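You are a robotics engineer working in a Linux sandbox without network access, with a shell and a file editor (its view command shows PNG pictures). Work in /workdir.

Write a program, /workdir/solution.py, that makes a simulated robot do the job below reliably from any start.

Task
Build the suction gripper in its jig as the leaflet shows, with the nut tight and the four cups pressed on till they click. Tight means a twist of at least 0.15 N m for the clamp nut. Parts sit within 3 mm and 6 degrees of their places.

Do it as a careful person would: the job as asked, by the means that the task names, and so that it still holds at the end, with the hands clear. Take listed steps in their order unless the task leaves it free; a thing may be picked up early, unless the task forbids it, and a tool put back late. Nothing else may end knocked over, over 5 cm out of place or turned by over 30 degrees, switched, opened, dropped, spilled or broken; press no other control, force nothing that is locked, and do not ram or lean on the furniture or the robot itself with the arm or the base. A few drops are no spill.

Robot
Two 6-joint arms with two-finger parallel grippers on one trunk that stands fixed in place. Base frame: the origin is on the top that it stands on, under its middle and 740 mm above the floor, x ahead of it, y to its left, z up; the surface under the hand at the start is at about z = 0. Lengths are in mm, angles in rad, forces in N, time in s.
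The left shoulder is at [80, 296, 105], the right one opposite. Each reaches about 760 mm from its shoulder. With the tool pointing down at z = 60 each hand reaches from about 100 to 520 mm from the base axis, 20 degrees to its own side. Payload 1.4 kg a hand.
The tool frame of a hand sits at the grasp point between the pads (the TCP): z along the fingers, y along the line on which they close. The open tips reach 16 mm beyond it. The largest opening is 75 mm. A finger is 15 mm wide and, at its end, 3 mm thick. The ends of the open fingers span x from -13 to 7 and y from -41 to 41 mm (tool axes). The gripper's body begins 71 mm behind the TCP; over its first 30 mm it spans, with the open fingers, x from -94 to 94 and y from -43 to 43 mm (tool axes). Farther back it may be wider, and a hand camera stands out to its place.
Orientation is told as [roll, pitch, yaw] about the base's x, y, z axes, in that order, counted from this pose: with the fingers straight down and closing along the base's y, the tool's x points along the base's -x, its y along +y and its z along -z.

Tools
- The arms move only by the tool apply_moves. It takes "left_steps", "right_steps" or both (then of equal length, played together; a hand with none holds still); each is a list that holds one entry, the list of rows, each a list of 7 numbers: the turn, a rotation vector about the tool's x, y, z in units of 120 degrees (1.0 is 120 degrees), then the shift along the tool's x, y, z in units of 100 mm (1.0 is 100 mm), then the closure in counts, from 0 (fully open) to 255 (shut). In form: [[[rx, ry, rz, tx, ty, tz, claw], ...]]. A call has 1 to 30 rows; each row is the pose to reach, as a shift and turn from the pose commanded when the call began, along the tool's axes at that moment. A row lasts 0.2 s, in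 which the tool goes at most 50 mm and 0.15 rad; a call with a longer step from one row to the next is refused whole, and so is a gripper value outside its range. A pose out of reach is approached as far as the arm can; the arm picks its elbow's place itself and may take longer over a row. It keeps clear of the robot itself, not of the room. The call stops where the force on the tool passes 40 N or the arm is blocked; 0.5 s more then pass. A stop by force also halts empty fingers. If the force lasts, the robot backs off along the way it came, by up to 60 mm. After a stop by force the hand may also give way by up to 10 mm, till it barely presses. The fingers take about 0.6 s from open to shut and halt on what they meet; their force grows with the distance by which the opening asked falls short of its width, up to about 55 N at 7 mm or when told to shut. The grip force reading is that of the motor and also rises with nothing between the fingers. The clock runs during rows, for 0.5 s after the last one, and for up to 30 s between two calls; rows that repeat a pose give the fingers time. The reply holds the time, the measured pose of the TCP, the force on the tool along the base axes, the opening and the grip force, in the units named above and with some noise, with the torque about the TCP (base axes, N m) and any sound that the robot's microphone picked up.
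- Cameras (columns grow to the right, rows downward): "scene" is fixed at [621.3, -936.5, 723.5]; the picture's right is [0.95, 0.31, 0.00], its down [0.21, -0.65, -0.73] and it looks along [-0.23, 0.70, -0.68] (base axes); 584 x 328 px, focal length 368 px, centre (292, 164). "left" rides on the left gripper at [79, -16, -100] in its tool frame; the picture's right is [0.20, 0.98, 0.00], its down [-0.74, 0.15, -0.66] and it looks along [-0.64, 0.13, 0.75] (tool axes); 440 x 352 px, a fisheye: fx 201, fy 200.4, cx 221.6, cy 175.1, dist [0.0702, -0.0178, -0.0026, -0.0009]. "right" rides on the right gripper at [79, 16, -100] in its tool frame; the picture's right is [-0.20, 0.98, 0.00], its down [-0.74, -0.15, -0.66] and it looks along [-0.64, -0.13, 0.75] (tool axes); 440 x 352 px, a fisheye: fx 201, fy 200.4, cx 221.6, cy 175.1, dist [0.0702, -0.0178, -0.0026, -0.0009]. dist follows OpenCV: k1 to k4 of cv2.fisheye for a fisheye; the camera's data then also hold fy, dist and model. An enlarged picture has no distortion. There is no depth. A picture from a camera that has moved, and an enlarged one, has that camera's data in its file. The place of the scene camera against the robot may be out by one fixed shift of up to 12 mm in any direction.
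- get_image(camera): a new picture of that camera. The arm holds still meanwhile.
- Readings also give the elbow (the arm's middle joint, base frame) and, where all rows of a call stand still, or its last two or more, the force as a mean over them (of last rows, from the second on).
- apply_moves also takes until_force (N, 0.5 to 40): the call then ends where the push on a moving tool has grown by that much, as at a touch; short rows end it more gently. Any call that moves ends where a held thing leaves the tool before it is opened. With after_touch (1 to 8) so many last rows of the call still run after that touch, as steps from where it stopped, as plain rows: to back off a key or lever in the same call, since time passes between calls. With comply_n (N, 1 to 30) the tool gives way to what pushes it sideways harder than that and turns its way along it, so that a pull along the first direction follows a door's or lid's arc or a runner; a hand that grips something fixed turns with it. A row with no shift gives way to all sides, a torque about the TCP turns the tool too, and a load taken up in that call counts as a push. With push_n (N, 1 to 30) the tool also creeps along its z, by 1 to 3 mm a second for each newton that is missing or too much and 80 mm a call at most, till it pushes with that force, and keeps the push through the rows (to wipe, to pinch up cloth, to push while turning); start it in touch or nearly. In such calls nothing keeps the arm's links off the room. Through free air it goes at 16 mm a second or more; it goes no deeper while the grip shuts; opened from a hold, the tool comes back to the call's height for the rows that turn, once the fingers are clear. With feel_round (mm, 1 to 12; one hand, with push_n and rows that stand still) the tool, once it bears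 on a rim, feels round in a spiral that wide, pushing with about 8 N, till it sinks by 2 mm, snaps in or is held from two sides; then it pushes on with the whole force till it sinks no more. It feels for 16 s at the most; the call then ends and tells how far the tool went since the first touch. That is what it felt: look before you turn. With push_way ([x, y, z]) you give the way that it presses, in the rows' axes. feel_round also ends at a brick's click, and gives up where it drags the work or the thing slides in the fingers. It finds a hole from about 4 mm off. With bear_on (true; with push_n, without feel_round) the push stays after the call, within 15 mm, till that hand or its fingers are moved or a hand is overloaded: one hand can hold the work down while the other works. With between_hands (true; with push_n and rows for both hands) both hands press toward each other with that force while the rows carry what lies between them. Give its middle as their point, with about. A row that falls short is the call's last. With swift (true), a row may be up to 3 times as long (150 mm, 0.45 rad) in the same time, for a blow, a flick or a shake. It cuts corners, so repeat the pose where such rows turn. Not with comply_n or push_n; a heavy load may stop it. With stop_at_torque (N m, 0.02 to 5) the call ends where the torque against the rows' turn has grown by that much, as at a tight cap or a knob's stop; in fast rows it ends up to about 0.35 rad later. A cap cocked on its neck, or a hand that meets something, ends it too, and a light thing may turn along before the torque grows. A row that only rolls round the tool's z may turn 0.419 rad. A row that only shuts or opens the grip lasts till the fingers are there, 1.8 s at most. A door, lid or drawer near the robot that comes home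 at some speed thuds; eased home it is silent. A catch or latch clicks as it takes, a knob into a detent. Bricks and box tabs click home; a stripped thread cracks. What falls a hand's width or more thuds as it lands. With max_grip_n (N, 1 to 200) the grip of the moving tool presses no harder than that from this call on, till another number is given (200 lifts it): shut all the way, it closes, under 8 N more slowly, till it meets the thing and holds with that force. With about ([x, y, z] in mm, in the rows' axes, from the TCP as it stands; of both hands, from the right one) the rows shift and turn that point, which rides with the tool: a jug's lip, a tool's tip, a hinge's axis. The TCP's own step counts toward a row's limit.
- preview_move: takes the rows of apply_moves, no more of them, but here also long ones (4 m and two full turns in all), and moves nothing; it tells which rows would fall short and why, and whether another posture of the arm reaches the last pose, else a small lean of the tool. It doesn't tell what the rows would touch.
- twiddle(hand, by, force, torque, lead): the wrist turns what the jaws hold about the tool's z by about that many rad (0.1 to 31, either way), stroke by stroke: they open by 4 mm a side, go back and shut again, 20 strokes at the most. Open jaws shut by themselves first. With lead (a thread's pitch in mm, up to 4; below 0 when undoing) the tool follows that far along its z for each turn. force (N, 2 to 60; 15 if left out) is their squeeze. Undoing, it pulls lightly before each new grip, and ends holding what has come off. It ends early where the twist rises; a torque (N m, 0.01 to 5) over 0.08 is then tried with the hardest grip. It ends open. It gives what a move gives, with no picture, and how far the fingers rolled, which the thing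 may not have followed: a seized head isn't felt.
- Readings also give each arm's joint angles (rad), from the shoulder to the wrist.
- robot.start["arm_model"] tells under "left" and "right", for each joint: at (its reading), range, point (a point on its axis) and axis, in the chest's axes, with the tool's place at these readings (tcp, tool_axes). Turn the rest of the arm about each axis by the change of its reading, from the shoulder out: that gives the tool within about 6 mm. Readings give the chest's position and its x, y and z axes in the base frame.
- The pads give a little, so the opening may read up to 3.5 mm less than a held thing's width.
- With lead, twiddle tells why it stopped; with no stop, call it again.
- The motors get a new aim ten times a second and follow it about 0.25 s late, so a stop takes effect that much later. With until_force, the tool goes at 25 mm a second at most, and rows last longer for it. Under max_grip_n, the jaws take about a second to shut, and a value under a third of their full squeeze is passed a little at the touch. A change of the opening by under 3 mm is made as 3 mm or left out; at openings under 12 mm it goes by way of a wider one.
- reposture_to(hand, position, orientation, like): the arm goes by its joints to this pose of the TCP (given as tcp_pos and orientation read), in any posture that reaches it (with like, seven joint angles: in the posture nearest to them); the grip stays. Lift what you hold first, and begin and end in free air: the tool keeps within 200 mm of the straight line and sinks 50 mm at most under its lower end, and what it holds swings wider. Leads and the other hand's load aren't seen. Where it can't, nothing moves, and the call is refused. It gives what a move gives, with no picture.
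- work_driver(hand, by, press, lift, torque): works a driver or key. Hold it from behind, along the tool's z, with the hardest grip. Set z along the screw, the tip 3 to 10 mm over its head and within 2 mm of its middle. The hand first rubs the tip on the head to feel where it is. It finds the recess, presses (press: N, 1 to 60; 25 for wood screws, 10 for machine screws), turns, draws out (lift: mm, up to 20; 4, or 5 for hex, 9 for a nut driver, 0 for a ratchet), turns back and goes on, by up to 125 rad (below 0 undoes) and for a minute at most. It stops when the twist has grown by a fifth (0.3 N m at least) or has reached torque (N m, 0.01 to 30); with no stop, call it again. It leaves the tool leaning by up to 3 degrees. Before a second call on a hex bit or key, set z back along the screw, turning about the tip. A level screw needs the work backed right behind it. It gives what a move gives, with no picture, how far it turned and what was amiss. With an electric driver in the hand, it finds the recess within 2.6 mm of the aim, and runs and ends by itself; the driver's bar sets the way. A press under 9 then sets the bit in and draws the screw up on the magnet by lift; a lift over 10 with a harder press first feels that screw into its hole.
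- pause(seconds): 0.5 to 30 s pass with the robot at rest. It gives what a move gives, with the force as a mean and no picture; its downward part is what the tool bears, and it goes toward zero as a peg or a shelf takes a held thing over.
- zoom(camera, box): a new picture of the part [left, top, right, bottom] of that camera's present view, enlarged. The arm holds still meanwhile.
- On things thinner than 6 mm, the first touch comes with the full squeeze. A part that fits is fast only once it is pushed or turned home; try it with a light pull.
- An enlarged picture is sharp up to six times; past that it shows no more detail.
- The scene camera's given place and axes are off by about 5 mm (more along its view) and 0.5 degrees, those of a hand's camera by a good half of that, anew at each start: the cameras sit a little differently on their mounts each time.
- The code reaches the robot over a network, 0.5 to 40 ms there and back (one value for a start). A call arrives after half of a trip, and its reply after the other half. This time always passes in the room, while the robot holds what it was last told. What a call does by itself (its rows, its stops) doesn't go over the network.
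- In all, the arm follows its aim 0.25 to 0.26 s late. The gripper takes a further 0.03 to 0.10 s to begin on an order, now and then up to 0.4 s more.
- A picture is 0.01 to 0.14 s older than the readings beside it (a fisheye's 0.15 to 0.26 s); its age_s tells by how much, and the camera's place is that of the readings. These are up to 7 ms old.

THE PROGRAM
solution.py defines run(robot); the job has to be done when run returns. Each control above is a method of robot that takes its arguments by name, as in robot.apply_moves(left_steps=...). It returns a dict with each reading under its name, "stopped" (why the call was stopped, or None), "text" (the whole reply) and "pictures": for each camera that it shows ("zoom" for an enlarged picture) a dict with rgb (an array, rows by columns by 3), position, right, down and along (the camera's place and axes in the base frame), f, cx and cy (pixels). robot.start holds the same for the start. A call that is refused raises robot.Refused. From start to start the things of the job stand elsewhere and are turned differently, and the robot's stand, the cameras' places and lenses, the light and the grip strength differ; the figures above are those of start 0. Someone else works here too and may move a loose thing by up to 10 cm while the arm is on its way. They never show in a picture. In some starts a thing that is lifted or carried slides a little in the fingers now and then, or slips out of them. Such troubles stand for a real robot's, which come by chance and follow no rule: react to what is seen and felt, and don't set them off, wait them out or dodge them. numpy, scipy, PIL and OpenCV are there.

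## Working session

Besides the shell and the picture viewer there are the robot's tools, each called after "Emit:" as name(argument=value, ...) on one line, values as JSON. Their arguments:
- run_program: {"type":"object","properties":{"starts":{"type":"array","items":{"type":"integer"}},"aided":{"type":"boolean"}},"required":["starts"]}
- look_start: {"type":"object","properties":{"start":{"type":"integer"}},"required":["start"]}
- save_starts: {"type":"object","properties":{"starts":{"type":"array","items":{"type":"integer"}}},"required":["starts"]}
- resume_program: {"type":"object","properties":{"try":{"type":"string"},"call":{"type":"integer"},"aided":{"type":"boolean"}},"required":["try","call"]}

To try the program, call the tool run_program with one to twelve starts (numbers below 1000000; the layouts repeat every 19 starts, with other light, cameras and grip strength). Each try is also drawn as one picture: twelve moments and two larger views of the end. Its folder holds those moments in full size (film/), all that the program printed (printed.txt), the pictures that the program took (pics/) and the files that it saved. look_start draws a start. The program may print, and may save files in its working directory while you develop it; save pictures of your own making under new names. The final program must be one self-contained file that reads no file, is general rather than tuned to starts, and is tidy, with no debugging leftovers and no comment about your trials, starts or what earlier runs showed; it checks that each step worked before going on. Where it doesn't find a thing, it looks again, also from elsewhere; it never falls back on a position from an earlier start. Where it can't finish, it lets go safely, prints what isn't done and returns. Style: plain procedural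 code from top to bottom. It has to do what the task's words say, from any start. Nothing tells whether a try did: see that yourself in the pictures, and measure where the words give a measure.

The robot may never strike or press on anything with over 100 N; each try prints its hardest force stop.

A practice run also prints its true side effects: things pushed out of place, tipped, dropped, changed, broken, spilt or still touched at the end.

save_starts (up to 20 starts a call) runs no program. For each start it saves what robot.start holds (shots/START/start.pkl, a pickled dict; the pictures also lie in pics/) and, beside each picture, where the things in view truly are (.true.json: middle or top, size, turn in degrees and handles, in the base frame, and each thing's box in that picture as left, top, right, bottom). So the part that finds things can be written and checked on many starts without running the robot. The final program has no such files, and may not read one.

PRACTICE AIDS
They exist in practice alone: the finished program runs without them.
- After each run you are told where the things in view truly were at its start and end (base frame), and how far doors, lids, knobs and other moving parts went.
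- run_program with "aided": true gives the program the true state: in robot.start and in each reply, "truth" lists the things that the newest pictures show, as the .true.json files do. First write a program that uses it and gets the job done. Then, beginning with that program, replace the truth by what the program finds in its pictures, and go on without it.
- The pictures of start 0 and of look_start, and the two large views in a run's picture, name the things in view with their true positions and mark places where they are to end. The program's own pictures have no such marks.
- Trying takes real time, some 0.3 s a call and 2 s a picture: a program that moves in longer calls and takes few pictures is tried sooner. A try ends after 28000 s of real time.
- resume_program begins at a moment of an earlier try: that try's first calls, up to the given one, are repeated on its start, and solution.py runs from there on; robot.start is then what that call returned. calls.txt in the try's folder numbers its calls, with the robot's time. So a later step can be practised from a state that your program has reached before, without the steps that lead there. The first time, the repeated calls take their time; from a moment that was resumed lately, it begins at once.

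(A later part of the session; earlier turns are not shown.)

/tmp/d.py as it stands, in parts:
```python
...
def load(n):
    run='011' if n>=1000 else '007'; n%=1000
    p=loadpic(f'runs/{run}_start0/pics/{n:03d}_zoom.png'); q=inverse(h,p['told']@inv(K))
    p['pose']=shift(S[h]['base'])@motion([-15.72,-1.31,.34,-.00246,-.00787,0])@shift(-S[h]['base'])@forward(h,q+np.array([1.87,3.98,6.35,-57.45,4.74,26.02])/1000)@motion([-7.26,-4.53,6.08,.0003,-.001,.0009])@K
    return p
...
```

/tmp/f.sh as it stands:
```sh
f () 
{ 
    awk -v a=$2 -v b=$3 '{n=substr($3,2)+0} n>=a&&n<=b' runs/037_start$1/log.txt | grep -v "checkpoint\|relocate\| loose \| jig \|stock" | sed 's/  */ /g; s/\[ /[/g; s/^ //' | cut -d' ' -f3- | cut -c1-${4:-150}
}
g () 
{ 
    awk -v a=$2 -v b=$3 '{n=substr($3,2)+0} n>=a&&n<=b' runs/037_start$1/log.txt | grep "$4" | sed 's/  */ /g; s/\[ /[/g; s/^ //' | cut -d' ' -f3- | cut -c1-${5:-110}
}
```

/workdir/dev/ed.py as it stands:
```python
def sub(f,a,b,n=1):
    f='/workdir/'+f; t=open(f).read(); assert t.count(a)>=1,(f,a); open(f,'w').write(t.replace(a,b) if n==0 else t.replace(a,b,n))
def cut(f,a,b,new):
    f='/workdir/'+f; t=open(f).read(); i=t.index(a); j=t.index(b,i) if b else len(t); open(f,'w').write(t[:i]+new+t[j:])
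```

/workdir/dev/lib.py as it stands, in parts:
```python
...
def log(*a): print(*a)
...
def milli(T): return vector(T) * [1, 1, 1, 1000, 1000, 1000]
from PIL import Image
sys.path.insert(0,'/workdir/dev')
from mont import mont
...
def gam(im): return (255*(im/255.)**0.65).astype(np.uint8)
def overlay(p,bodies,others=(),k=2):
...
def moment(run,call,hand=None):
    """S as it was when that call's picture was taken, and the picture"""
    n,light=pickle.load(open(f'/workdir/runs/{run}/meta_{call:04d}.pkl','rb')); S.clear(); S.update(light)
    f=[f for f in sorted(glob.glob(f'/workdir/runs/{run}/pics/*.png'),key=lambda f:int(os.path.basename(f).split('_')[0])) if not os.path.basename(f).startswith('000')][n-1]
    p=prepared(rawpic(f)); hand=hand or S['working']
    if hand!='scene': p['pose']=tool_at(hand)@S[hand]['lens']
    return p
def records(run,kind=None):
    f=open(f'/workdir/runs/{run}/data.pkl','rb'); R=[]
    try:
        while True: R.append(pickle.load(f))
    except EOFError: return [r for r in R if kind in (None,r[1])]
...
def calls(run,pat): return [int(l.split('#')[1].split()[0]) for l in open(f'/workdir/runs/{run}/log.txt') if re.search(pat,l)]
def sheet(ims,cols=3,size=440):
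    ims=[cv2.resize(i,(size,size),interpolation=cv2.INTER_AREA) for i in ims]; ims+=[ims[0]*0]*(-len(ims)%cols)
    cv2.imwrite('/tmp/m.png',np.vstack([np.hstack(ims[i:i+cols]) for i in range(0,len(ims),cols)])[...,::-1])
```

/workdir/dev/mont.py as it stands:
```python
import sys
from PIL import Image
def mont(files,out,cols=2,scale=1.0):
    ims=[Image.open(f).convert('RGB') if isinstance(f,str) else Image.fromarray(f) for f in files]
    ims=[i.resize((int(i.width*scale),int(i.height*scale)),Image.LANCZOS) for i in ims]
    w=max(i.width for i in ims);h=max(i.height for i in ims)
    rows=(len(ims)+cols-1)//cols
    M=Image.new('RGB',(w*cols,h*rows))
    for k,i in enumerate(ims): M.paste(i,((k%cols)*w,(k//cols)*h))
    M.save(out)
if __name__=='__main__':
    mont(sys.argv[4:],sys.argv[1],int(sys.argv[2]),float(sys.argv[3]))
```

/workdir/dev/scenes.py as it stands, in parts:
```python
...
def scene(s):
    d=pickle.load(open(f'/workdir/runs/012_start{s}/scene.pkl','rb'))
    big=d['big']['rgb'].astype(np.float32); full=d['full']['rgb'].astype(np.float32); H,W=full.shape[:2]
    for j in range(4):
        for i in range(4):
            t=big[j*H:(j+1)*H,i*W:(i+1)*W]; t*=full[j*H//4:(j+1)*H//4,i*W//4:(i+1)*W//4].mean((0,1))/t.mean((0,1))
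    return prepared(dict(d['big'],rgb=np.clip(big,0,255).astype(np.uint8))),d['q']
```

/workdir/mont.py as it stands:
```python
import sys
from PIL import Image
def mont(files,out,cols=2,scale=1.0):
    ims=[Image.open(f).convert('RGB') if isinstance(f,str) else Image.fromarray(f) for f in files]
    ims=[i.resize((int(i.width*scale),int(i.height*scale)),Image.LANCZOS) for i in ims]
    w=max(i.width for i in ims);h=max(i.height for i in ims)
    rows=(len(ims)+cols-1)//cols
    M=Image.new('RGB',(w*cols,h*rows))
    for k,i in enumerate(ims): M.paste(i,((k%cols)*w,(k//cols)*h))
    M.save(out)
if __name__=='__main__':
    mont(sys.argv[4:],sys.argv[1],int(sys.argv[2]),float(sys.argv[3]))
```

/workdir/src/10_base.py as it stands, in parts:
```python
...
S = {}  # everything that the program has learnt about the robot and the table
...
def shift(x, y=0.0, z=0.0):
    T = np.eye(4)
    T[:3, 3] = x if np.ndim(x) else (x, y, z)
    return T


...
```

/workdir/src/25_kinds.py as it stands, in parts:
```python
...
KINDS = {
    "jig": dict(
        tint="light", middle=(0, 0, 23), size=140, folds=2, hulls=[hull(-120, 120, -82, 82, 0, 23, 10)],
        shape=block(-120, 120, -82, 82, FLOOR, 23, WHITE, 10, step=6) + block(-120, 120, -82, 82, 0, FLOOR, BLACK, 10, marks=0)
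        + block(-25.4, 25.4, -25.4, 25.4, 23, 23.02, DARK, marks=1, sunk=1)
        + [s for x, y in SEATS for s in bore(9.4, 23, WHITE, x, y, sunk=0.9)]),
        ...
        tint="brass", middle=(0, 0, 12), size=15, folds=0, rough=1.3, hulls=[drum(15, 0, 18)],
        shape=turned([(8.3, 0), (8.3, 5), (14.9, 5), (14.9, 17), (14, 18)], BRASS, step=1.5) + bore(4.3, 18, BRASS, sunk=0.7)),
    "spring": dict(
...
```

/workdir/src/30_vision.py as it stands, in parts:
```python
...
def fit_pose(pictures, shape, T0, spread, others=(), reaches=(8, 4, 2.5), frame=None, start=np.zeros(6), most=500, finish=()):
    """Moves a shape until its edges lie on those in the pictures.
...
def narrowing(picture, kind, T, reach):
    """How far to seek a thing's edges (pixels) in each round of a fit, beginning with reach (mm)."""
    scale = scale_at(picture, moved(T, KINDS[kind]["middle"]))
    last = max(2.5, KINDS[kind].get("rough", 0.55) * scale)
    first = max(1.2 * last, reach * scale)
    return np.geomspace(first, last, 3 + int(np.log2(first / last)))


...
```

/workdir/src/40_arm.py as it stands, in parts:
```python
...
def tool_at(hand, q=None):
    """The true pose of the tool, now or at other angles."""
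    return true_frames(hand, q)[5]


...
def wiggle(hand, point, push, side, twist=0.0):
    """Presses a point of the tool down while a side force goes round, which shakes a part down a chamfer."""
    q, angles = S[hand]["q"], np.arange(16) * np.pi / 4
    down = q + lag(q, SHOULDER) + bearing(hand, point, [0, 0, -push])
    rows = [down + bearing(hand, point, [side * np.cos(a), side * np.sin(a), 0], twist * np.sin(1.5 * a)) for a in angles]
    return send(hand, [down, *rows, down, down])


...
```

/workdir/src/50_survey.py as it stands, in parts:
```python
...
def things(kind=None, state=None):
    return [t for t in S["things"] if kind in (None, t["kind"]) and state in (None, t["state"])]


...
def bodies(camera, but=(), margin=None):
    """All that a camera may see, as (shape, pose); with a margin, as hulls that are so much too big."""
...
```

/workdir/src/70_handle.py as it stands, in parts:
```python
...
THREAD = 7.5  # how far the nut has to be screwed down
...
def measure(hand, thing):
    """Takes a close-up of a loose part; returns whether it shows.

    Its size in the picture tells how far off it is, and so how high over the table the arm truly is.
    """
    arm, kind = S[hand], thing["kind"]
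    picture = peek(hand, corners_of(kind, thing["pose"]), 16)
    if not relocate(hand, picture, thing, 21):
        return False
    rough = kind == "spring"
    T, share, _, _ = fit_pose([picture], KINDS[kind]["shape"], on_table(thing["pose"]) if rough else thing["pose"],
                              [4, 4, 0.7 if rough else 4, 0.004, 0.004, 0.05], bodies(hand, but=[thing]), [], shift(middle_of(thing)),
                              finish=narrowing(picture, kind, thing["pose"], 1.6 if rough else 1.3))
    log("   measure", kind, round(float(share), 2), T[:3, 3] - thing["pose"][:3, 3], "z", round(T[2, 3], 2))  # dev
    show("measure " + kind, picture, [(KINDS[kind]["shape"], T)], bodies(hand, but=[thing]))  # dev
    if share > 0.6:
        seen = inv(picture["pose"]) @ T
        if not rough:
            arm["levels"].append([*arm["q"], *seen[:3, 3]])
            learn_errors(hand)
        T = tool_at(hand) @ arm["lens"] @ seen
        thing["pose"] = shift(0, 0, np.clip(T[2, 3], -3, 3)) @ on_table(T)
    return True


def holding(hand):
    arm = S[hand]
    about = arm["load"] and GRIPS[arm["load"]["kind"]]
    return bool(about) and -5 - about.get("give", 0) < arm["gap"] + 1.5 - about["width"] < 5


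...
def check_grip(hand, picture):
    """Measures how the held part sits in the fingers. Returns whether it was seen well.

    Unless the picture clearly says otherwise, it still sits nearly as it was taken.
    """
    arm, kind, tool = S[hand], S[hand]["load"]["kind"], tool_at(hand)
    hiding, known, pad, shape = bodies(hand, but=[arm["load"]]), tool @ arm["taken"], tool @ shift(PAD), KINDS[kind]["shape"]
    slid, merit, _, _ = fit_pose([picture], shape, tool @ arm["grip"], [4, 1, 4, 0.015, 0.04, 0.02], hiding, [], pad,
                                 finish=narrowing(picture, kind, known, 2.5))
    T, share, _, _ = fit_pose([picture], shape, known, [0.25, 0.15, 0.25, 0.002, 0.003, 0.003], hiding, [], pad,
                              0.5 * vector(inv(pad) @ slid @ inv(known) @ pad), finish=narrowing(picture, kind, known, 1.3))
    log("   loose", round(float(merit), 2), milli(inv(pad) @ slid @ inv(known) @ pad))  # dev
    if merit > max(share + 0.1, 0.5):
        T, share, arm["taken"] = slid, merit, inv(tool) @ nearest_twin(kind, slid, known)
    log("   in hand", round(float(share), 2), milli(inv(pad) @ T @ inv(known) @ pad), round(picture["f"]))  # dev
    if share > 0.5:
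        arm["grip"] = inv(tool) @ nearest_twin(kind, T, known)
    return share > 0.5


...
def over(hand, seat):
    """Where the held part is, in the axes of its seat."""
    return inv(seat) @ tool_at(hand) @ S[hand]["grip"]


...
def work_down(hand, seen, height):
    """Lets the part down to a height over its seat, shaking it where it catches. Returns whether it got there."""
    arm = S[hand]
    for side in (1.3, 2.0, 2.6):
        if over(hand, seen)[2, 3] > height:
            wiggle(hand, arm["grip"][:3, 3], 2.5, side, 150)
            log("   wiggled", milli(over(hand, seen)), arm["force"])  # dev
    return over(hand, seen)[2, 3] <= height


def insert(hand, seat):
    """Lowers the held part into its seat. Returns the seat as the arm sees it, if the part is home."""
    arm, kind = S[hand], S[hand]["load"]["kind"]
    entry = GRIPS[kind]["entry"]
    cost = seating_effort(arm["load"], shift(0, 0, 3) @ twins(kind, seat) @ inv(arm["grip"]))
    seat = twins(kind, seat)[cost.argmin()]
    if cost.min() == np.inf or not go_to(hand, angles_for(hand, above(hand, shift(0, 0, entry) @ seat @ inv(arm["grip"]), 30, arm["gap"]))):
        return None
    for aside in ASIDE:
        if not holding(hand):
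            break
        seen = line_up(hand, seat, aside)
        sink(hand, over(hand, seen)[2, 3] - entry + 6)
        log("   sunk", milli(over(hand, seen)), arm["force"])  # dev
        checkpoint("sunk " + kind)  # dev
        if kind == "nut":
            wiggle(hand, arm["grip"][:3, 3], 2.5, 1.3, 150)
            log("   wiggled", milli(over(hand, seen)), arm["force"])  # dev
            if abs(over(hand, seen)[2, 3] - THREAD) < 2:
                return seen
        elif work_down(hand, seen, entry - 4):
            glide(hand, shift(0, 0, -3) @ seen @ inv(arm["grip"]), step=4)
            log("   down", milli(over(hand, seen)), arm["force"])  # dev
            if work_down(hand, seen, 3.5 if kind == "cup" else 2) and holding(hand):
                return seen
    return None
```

```bash
cd /workdir && cat > /tmp/e2.py <<'EOF'
import sys; sys.path.insert(0,'/workdir/dev')
from ed import *
cut('src/70_handle.py','    slid, merit, _, _ = fit_pose([picture], shape, tool @ arm["grip"]','    T, share, _, _ = fit_pose([picture], shape, known,','''    slid, merit = known, 0.0
    for start in [tool @ arm["grip"], *[shift(0, 0, -depth) @ known for depth in (3, 6, 9, 12, 15, -3)]]:
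        if merit < 0.65:
            fit = fit_pose([picture], shape, start, [4, 1, 4, 0.015, 0.04, 0.02], hiding, [], pad, finish=narrowing(picture, kind, known, 2.5))
            slid, merit = fit[:2] if fit[1] > 1.1 * merit else (slid, merit)
''')
sub('src/70_handle.py','''    rough = kind == "spring"
''','''    rough = "rough" in KINDS[kind]
''')
sub('src/70_handle.py','''- THREAD) < 2:''','''- THREAD) < 2.5:''')
sub('src/25_kinds.py','(14.9, 5), (14.9, 17), (14, 18)','(15.05, 5), (15.05, 17), (14.1, 18)')
cut('src/70_handle.py','''    arm = S[hand]
    for side in (1.3, 2.0, 2.6):''','''    return over(hand, seen)[2, 3] <= height''','''    sides = [1.3, 2.0, 2.6]
    while sides and over(hand, seen)[2, 3] > height and holding(hand):
        before = over(hand, seen)[2, 3]
        wiggle(hand, S[hand]["grip"][:3, 3], 2.5, sides[0], 150)
        log("   wiggled", milli(over(hand, seen)), S[hand]["force"])  # dev
        if over(hand, seen)[2, 3] > before - 1:
            sides.pop(0)
''')
EOF
python3 /tmp/e2.py
cat > /tmp/t2.py <<'EOF'
exec(open('/workdir/dev/lib.py').read())
ims=[]
for run,cs in (('037_start41',[463,514,519,525]),('037_start43',[90,96,105]),('037_start40',[556,645]),('037_start52',[546,583,619])):
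    for c in cs:
        p=moment(run,c); hand=S['working']; arm=S[hand]; t0=time.time()
        print(run,c,arm['load']['kind']); check_grip(hand,p)
        ims.append(overlay(p,[(KINDS[arm['load']['kind']]['shape'],tool_at(hand)@arm['grip'])],bodies(hand,but=[arm['load']])))
sheet(ims,4,330)
EOF
python3 /tmp/t2.py | paste - - - | sed 's/  */ /g'
```

```text
037_start41 463 spring	 loose 0.64 [-1.92 0.31 2.16 2.01 -5.85 -0.66]	 in hand 0.59 [-0.02 -0.02 -0.01 -0.05 0.09 0.02] 821
037_start41 514 spring	 loose 0.49 [-1.35 0.19 -1.31 1.71 -3.51 -2.13]	 in hand 0.29 [-0.01 -0. -0.01 -0.02 0.09 0.03] 653
037_start41 519 spring	 loose 0.42 [ 0.62 0.14 3.81 0.54 3.5 -0.66]	 in hand 0.37 [-0.04 -0.01 -0.04 -0.04 0.11 0.06] 681
037_start41 525 spring	 loose 0.39 [ 2.44 0.56 6.16 -1.68 2.25 2.14]	 in hand 0.32 [ 0.01 -0.01 0.01 -0.03 0.04 0.04] 616
037_start43 90 hub	 loose 0.7 [ 0.68 -0.27 5.64 -0.53 25.97 16.79]	 in hand 0.7 [ 0.68 -0.27 5.64 -0.53 25.97 16.79] 474
037_start43 96 hub	 loose 0.79 [ 0.43 -0.35 5.95 1.29 26.35 16.06]	 in hand 0.79 [ 0.43 -0.35 5.95 1.29 26.35 16.06] 474
037_start43 105 hub	 loose 0.76 [ 0.49 -0.35 5.94 3.26 30.02 18.96]	 in hand 0.76 [ 0.49 -0.35 5.94 3.26 30.02 18.96] 474
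037_start40 556 spring	 loose 0.88 [-1.48 -0.47 -1.3 -0.06 3.56 -0.05]	 in hand 0.88 [-1.48 -0.47 -1.3 -0.06 3.56 -0.05] 726
037_start40 645 cup	 loose 0.53 [-0.68 -0.29 1.67 3.16 0.2 -1.75]	 in hand 0.53 [-0.68 -0.29 1.67 3.16 0.2 -1.75] 713
037_start52 546 cup	 loose 0.64 [ 1.21 -0.36 -0.68 -2.63 29.46 2.25]	 in hand 0.58 [-0.03 -0.34 -0.07 0.47 -0.16 -0.36] 739
037_start52 583 cup	 loose 0.59 [ 0.06 -0.46 -0.25 3.16 15.92 -3.32]	 in hand 0.59 [ 0.06 -0.46 -0.25 3.16 15.92 -3.32] 722
037_start52 619 cup	 loose 0.64 [ 0.15 -0.15 -0.6 8.79 25.12 -5.1 ]	 in hand 0.55 [ 0.04 -0.13 -0.02 0.7 -0.37 -0.66] 697
```

View /tmp/m.png

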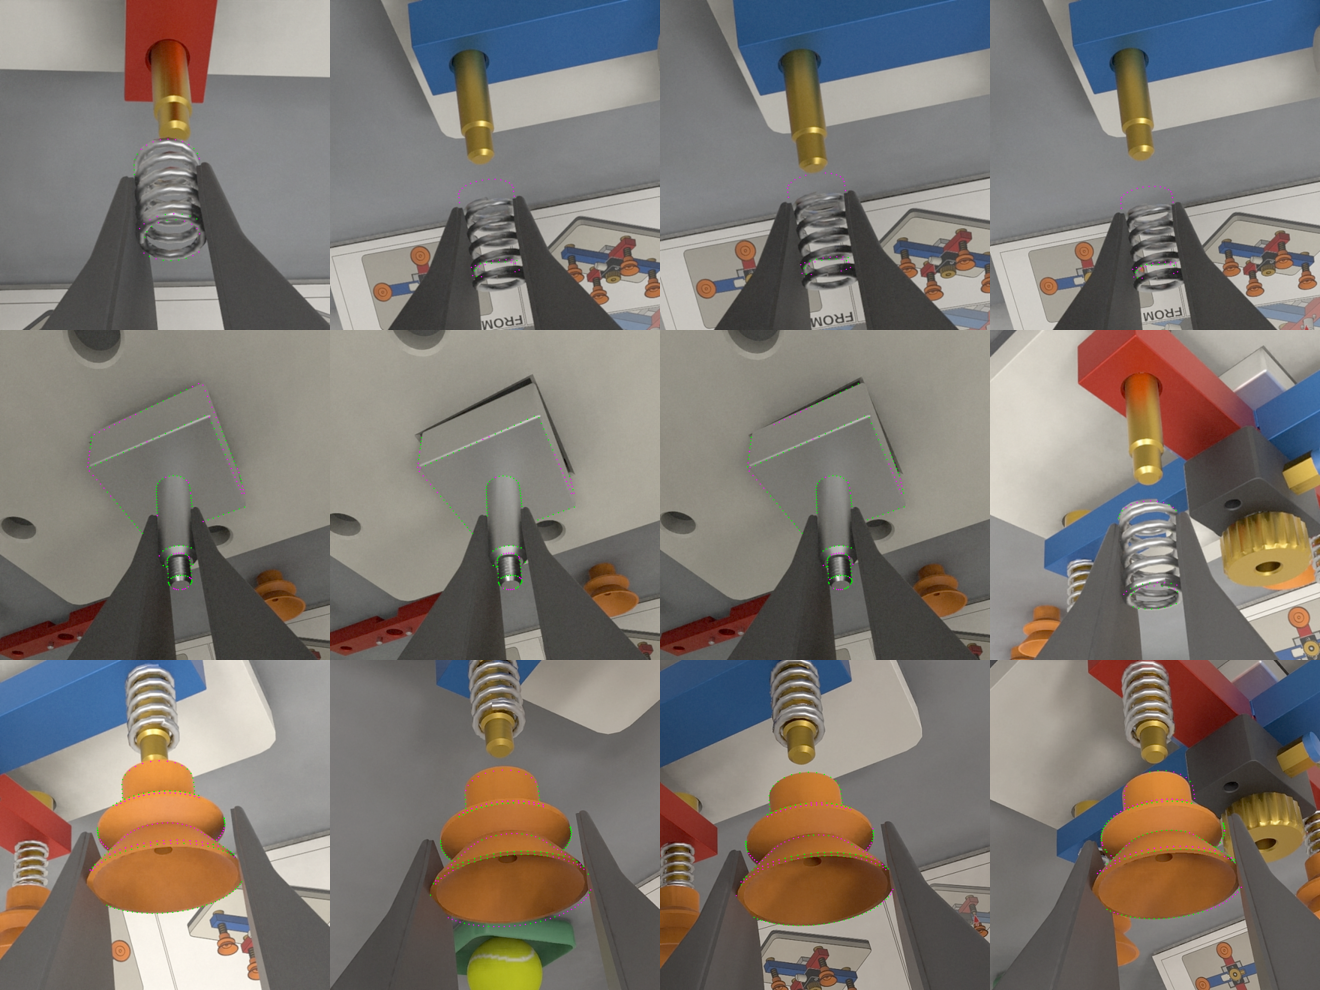

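```bash
cd /workdir && source /tmp/f.sh; f 41 492 545 120 | head -40; python3 dev/mont.py /tmp/m.png 4 0.7 $(ls runs/037_start41/v050[0-9]* runs/037_start41/v049[5-9]* runs/037_start41/v051[0-4]* | head -8)
```

```text
#493 settle [1.5, 0.6, 0.3] [0.73 4.98 0.4 -6.16 2.94 1.44]
#494 in hand 0.65 [-0.04 -0. -0.02 0.04 -0.04 -0.07] 677
#494 miss 0.49
#494 hover [0.37 -0.69 38.3 -20.08 -4.68 -0.87] [-0.8 -0.2 1.1]
#495 sunk [0.11 -0.58 30.86 4.82 -0.08 -1.15] [-2.5 -2.4 1.3]
#496 wiggled [-0.08 -0.48 30.75 4.72 0.72 -1.72] [-1.8 -1.1 1.9]
#497 wiggled [-0.14 -0.69 30.75 4.36 4. -3. ] [-1. 0.4 3.7]
#498 wiggled [-0.4 1.11 26.76 21.34 6.58 -2.07] [0.1 0.6 2.2]
#499 down [0.04 -3.54 0.69 -11.14 -0.99 -3.35] [1.3 1.1 0.3]
#503 inspect spring 0.89 66 [-0.03 -0.21 0.25 1.04 0.02 0.16]
#503 plan spring [515.56 91.12] right cost 5.4 tilt 35 to None
#505 lost spring [(0.68, array([-27.87, -23.39]))]
#506 measure spring 0.56 [-0.28 0.33 2.28] z -0.13
#509 settle [0.4] [0.83 5.75 -4.31 -1.3 2.45 1.63]
#510 closed 14.5 [-0.4 0.2 -0.81 -0.78 1.11 0.22] [-0.37 0. -0.73 0.57 1.25 0.82]
#514 in hand 0.29 [-0.01 -0. -0.01 -0.02 0.09 0.03] 653
#514 miss 2.67
#518 settle [1.5, 1.4, 0.7, 0.6] [4.42 2.5 -0.96 -2.88 3.63 2.67]
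#519 in hand 0.37 [-0.04 -0.01 -0.04 -0.04 0.11 0.06] 681
#519 miss 0.41
#519 hover [-0.68 0. 37.53 -7.94 20.85 2.96] [-0.9 0.2 -0.5]
#520 sunk [-0.18 0.24 29.69 0.56 -12.3 2.48] [-2. -0.3 1.4]
#521 wiggled [-0.15 0.48 29.57 0.42 -13.29 -1.27] [-3.1 0.7 2.1]
#522 wiggled [-0.73 0.28 29.61 0.09 -11.32 -2.64] [-0.6 0.9 2.4]
#523 wiggled [-2.79 0.12 29.55 3.25 -7.13 1.74] [-1.7 -0.8 2.4]
#525 in hand 0.32 [0.01 -0.01 0.01 -0.03 0.04 0.04] 616
#525 miss 1.21
#526 settle [0.4] [1.89 -1.78 0.47 -4.71 0.89 0.63]
#527 in hand 0.4 [-0.02 0. -0.02 -0.01 0.1 0.02] 674
#527 miss 1.54
#529 settle [0.8, 0.5] [-0.64 0.09 0.82 -3.44 0.32 2.14]
#530 in hand 0.36 [-0. -0.01 -0.01 -0.02 0.09 0.03] 664
#530 miss 0.53
#530 hover [-1.15 -0.58 38.84 -6.67 21.4 -1.19] [-0.9 -1. 0.1]
#531 sunk [-0.99 -0.51 29.45 3.6 -15.69 -2.01] [-3.3 -0.8 2.4]
#532 wiggled [-0.62 -0.96 29.23 4.27 -17.49 -0.02] [-2.7 -0.7 2.9]
#533 wiggled [-0.98 -0.06 29.22 5.95 -17.13 -1.17] [-1.6 1.1 3.5]
#534 wiggled [-3.23 0.78 29.28 10.72 -11.27 -2.41] [-2.7 1.5 0.5]
#536 in hand 0.33 [-0.01 -0.01 -0.01 -0.02 0.01 0.04] 603
#536 miss 3.04ls: cannot access 'runs/037_start41/v049[5-9]*': No such file or directory
```

View /tmp/m.png

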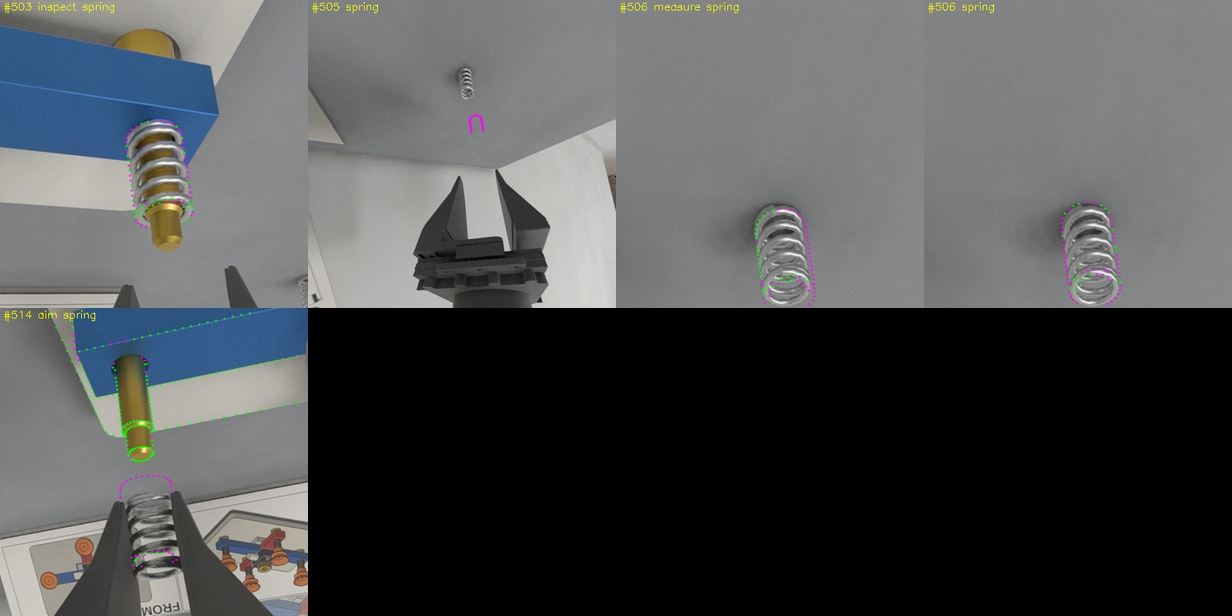

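```bash
cd /workdir && source /tmp/f.sh; g 41 504 506 "relocate\|measure"; grep -h "measure spring" -B1 runs/03[57]_*/log.txt | grep -v "^--" | sed 's/  */ /g; s/\[ /[/g; s/^ //' | cut -d' ' -f5- | paste - - | cut -c1-130; cat > /tmp/t3.py <<'EOF'
exec(open('/workdir/dev/lib.py').read())
ims=[]
for run in ('037_start40','037_start41','037_start43','037_start52'):
    for c in calls(run,'measure spring'):
        p=moment(run,c); ims.append(gam(p['rgb']))
sheet(ims,6,220)
EOF
python3 /tmp/t3.py
```

```text
#505 relocate spring 0.01 0.06 [3.56 10.17 0.61] -2.892 175
#506 relocate spring 0.64 1.28 [23.75 19.34 -2.6 ] -1.303 687
#506 measure spring 0.56 [-0.28 0.33 2.28] z -0.13
spring 0.43 1.38 [0.81 0.17 -0.96] 0.338 1266	spring 0.72 [-0.02 -0.53 2.46] z -0.14
spring 0.36 1.14 [-0.13 0.72 -0.4 ] 1.922 1242	spring 0.73 [0.44 -0. 0.47] z -0.12
spring 0.39 1.19 [0.39 -0.59 -1.1 ] 0.257 1135	spring 0.69 [0.32 -0.04 1.49] z -0.07
spring 0.4 1.48 [0.14 -0.13 -0.57] -0.567 1262	spring 0.65 [0.3 0.15 2.15] z -0.04
spring 0.4 1.63 [-1.82 -1.33 1.41] -0.824 1075	spring 0.82 [0.16 -0.19 0.49] z -0.29
spring 0.37 1.24 [0.92 -0.28 -2.03] -0.387 1223	spring 0.62 [0.06 -0.3 2.73] z -0.05
spring 0.46 1.53 [0.28 -0.42 -1.88] 0.961 877	spring 0.62 [-0.08 -0.15 1.11] z -0.09
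spring 0.64 1.28 [23.75 19.34 -2.6 ] -1.303 687	spring 0.56 [-0.28 0.33 2.28] z -0.13
spring 0.4 1.36 [-0.84 -0.33 1.4 ] -0.214 1208	spring 0.7 [0.08 -0.26 0.36] z -0.15
spring 0.39 1.44 [-1.69 -0.15 0.02] 0.046 1301	spring 0.64 [0.16 -0.09 1.45] z -0.03
spring 0.41 1.57 [1.36 0.28 -1.47] 0.416 915	spring 0.64 [0.4 0.02 2.26] z 0.0
spring 0.38 1.35 [-0.11 -0.46 0.31] -0.913 969	spring 0.77 [-0.05 -0.58 1.13] z -0.32
spring 0.38 0.93 [0.43 -0.46 -1.27] 0.378 1325	spring 0.79 [0.12 -0.18 2.15] z -0.23
spring 0.42 1.4 [0.04 -0.2 -0.03] 0.037 1190	spring 0.72 [0.46 -0.22 0.93] z -0.18
spring 0.41 1.46 [0.67 0.31 -1.3 ] -0.016 1155	spring 0.62 [0.13 -0.27 2.74] z -0.08
spring 0.4 1.26 [0.23 -0.48 0.54] 0.928 1169	spring 0.71 [0.33 0.02 0.65] z -0.2
spring 0.46 1.25 [-0.05 -0.88 1.02] -0.363 1270	spring 0.66 [0.09 0.14 0.02] z -0.13
spring 0.42 1.38 [0.26 -0.34 0.28] 0.17 1188	spring 0.77 [-0.1 -0.3 0.4] z -0.07
spring 0.42 1.43 [3.52 8.58 0.81] 0.977 981	spring 0.95 [0.21 -0.49 0.69] z -0.31
spring 0.36 0.76 [0.4 -0.61 -1.75] -0.86 1317	spring 0.89 [0.29 0.24 2.12] z -0.23
```

View /tmp/m.png

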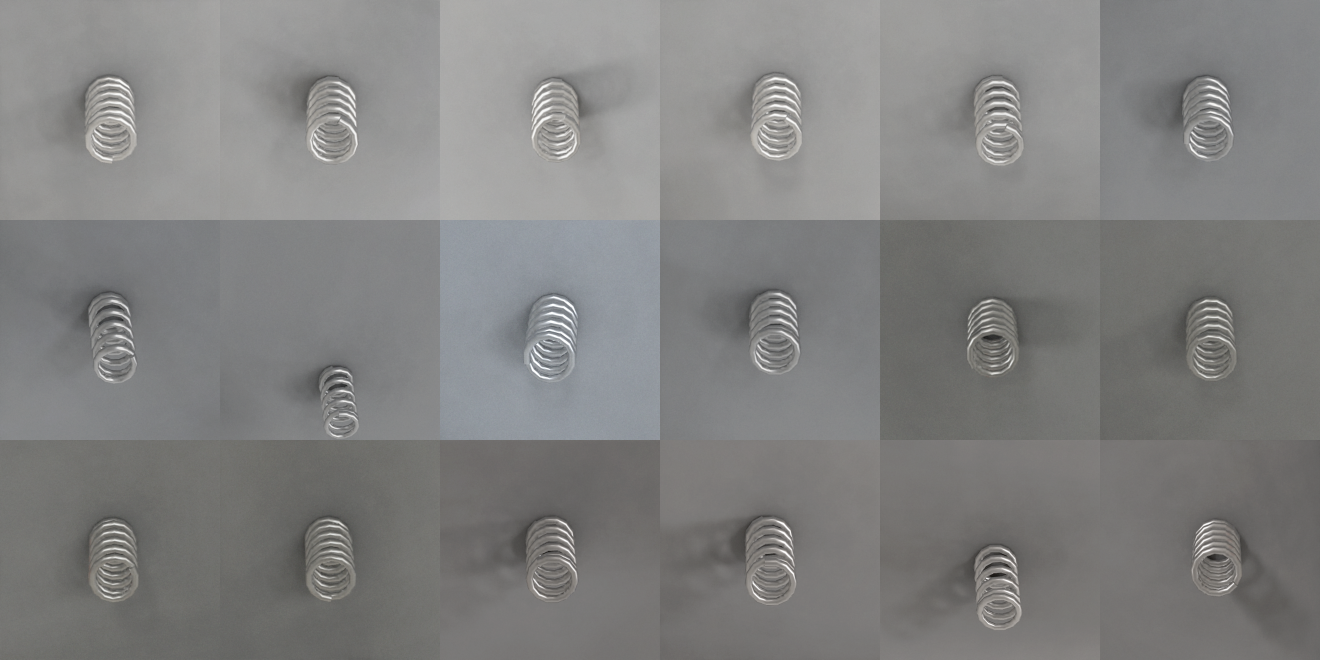

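```bash
cd /workdir && sed -n 502,512p runs/037_start41/calls.txt | cut -c1-200; cat > /tmp/t3.py <<'EOF'
exec(open('/workdir/dev/lib.py').read())
run='037_start41'
for c in (505,506):
    p=moment(run,c); print(p['position'],p['along'],p.get('age_s'),p['f'],p['size'],p['cx'],p['cy'],p['pose'][:3,3],p['pose'][:3,2], [t['pose'][:2,3] for t in things('spring','loose')])
for r in records(run,'send'):
    if 502<=r[0]<=510: print(r[0],r[2],len(r[3]),(r[4]-r[3][-1])*1000,r[5],r[6])
EOF
python3 /tmp/t3.py; grep -h "add spring" runs/037_start41/log.txt; python3 - <<'EOF'
import json,glob
for s in (3,22,41,117):
  for f in glob.glob(f'/workdir/shots/{s}/pics/*scene.true.json'):
    for t in json.load(open(f)) if isinstance(json.load(open(f)),list) else json.load(open(f)).get('things',[]):
        if 'spring' in str(t.get('name')): print(s,t.get('name'),t.get('middle'))
EOF
```

```text
502 1012.5 s reposture_to
503 1012.5 s zoom
504 1017.1 s apply_moves
505 1017.1 s zoom
506 1018.6 s zoom
507 1020.4 s apply_moves
508 1022.6 s apply_moves
509 1025.3 s apply_moves
510 1026.2 s apply_moves
511 1027.8 s apply_moves
512 1031.8 s apply_moves
[422.4, 4.2, 123.3] [0.7472, 0.6238, -0.2292] 0.194 174.9 (440, 440) 240.9 275.8 [413.31   6.05 125.44] [ 0.78  0.6  -0.19] [array([366.46, 294.58]), array([515.56,  91.12])]
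[423.9, 5.3, 127.5] [0.7501, 0.6263, -0.2124] 0.175 686.6 (440, 440) 270.8 787.1 [413.31   6.05 125.44] [ 0.78  0.6  -0.19] [array([366.46, 294.58]), array([487.7 ,  67.73])]
504 right 12 [ -2.48  49.43 -53.17  44.22   1.14   3.76] [ 1.   0.5 -1.1] 39.8
507 right 4 [-1.8   0.38 47.47  7.05  1.39  2.56] [-5.2 -4.3 -3.5] 39.8
508 right 8 [-0.8  -7.56 -5.97  4.03  1.68  2.36] [-3.5 -3.  -1. ] 39.8
509 right 11 [-0.85 -5.94  5.49  0.08 -2.32 -1.68] [0.7 1.2 0.5] 39.5
510 right 2 [-0.63 -0.01 -0.3   0.38 -2.35 -0.67] [ 0.   0.1 -0.1] 14.5
  63   13 #18 add spring [361.44 290.57   0.  ] -87.94044435115916
  63   13 #18 add spring [516.55  89.66   0.  ] -147.3572018345642
  63   13 #18 add spring [268.52 233.86   0.  ] 149.29798643218572
 158  144 #74 add spring [384.34 -25.33   0.  ] -45.499043169140165
3 coil spring None
3 coil spring None
3 coil spring None
3 coil spring None
117 coil spring None
117 coil spring None
117 coil spring None
117 coil spring None
```

```bash
cd /workdir && cat > /tmp/t3.py <<'EOF'
exec(open('/workdir/dev/lib.py').read())
R=[]
for run in [os.path.basename(d) for d in glob.glob('/workdir/runs/037_*')]:
    zs=set(int(l.split()[0]) for l in open(f'/workdir/runs/{run}/calls.txt') if 'zoom' in l)
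    for r in records(run,'send'):
        if r[0]+1 in zs:
            rows=r[3]; R.append((np.abs(r[4]-rows[-1]).max()*1000,np.abs(np.diff(rows[-6:],axis=0)).max()*1000 if len(rows)>1 else 0,run[-2:],r[0],(r[4]-rows[-1])*1000,rows[-1][2]))
R.sort(key=lambda r:-r[0]); print(len(R),np.percentile([r[0] for r in R],[50,75,90,95,98]))
for r in R[:14]: print(round(r[0]),round(r[1]),r[2],r[3],r[4].round(),round(r[5],2))
EOF
python3 /tmp/t3.py
```

```text
914 [10.69 13.91 17.23 19.93 26.41]
55 99 51 19 [ -5. -23.  55. -29.  10. -14.] 0.84
53 166 41 504 [ -2.  49. -53.  44.   1.   4.] 0.49
51 176 39 304 [  4.  25. -51.  15.  -5.  11.] 0.58
46 80 41 564 [ 10.  12. -20.  46. -18.   3.] 0.69
36 99 42 944 [ -3. -14.  36.  -5.   1. -14.] 1.16
36 119 42 237 [ -1.  -9.  36. -21. -10. -12.] 0.86
32 161 42 213 [  1.   2. -32.  10.  -7.   9.] 0.52
31 85 43 669 [ -1.  11. -31.  29.  10.   6.] 0.54
31 140 42 652 [ 25.  -3. -12.   7.   7.  31.] 2.05
30 82 40 248 [ -5. -10.  30. -10.  -1.  -7.] 0.8
29 172 45 247 [ -1. -12.  29. -24.   0.   9.] 0.64
28 96 39 155 [  6.  22. -28.   2.   1.   3.] 1.02
28 143 42 164 [  2. -11.  28. -16.   7.   8.] 0.76
28 103 40 272 [ -8. -11.  28. -13.   8.   8.] 0.87
```

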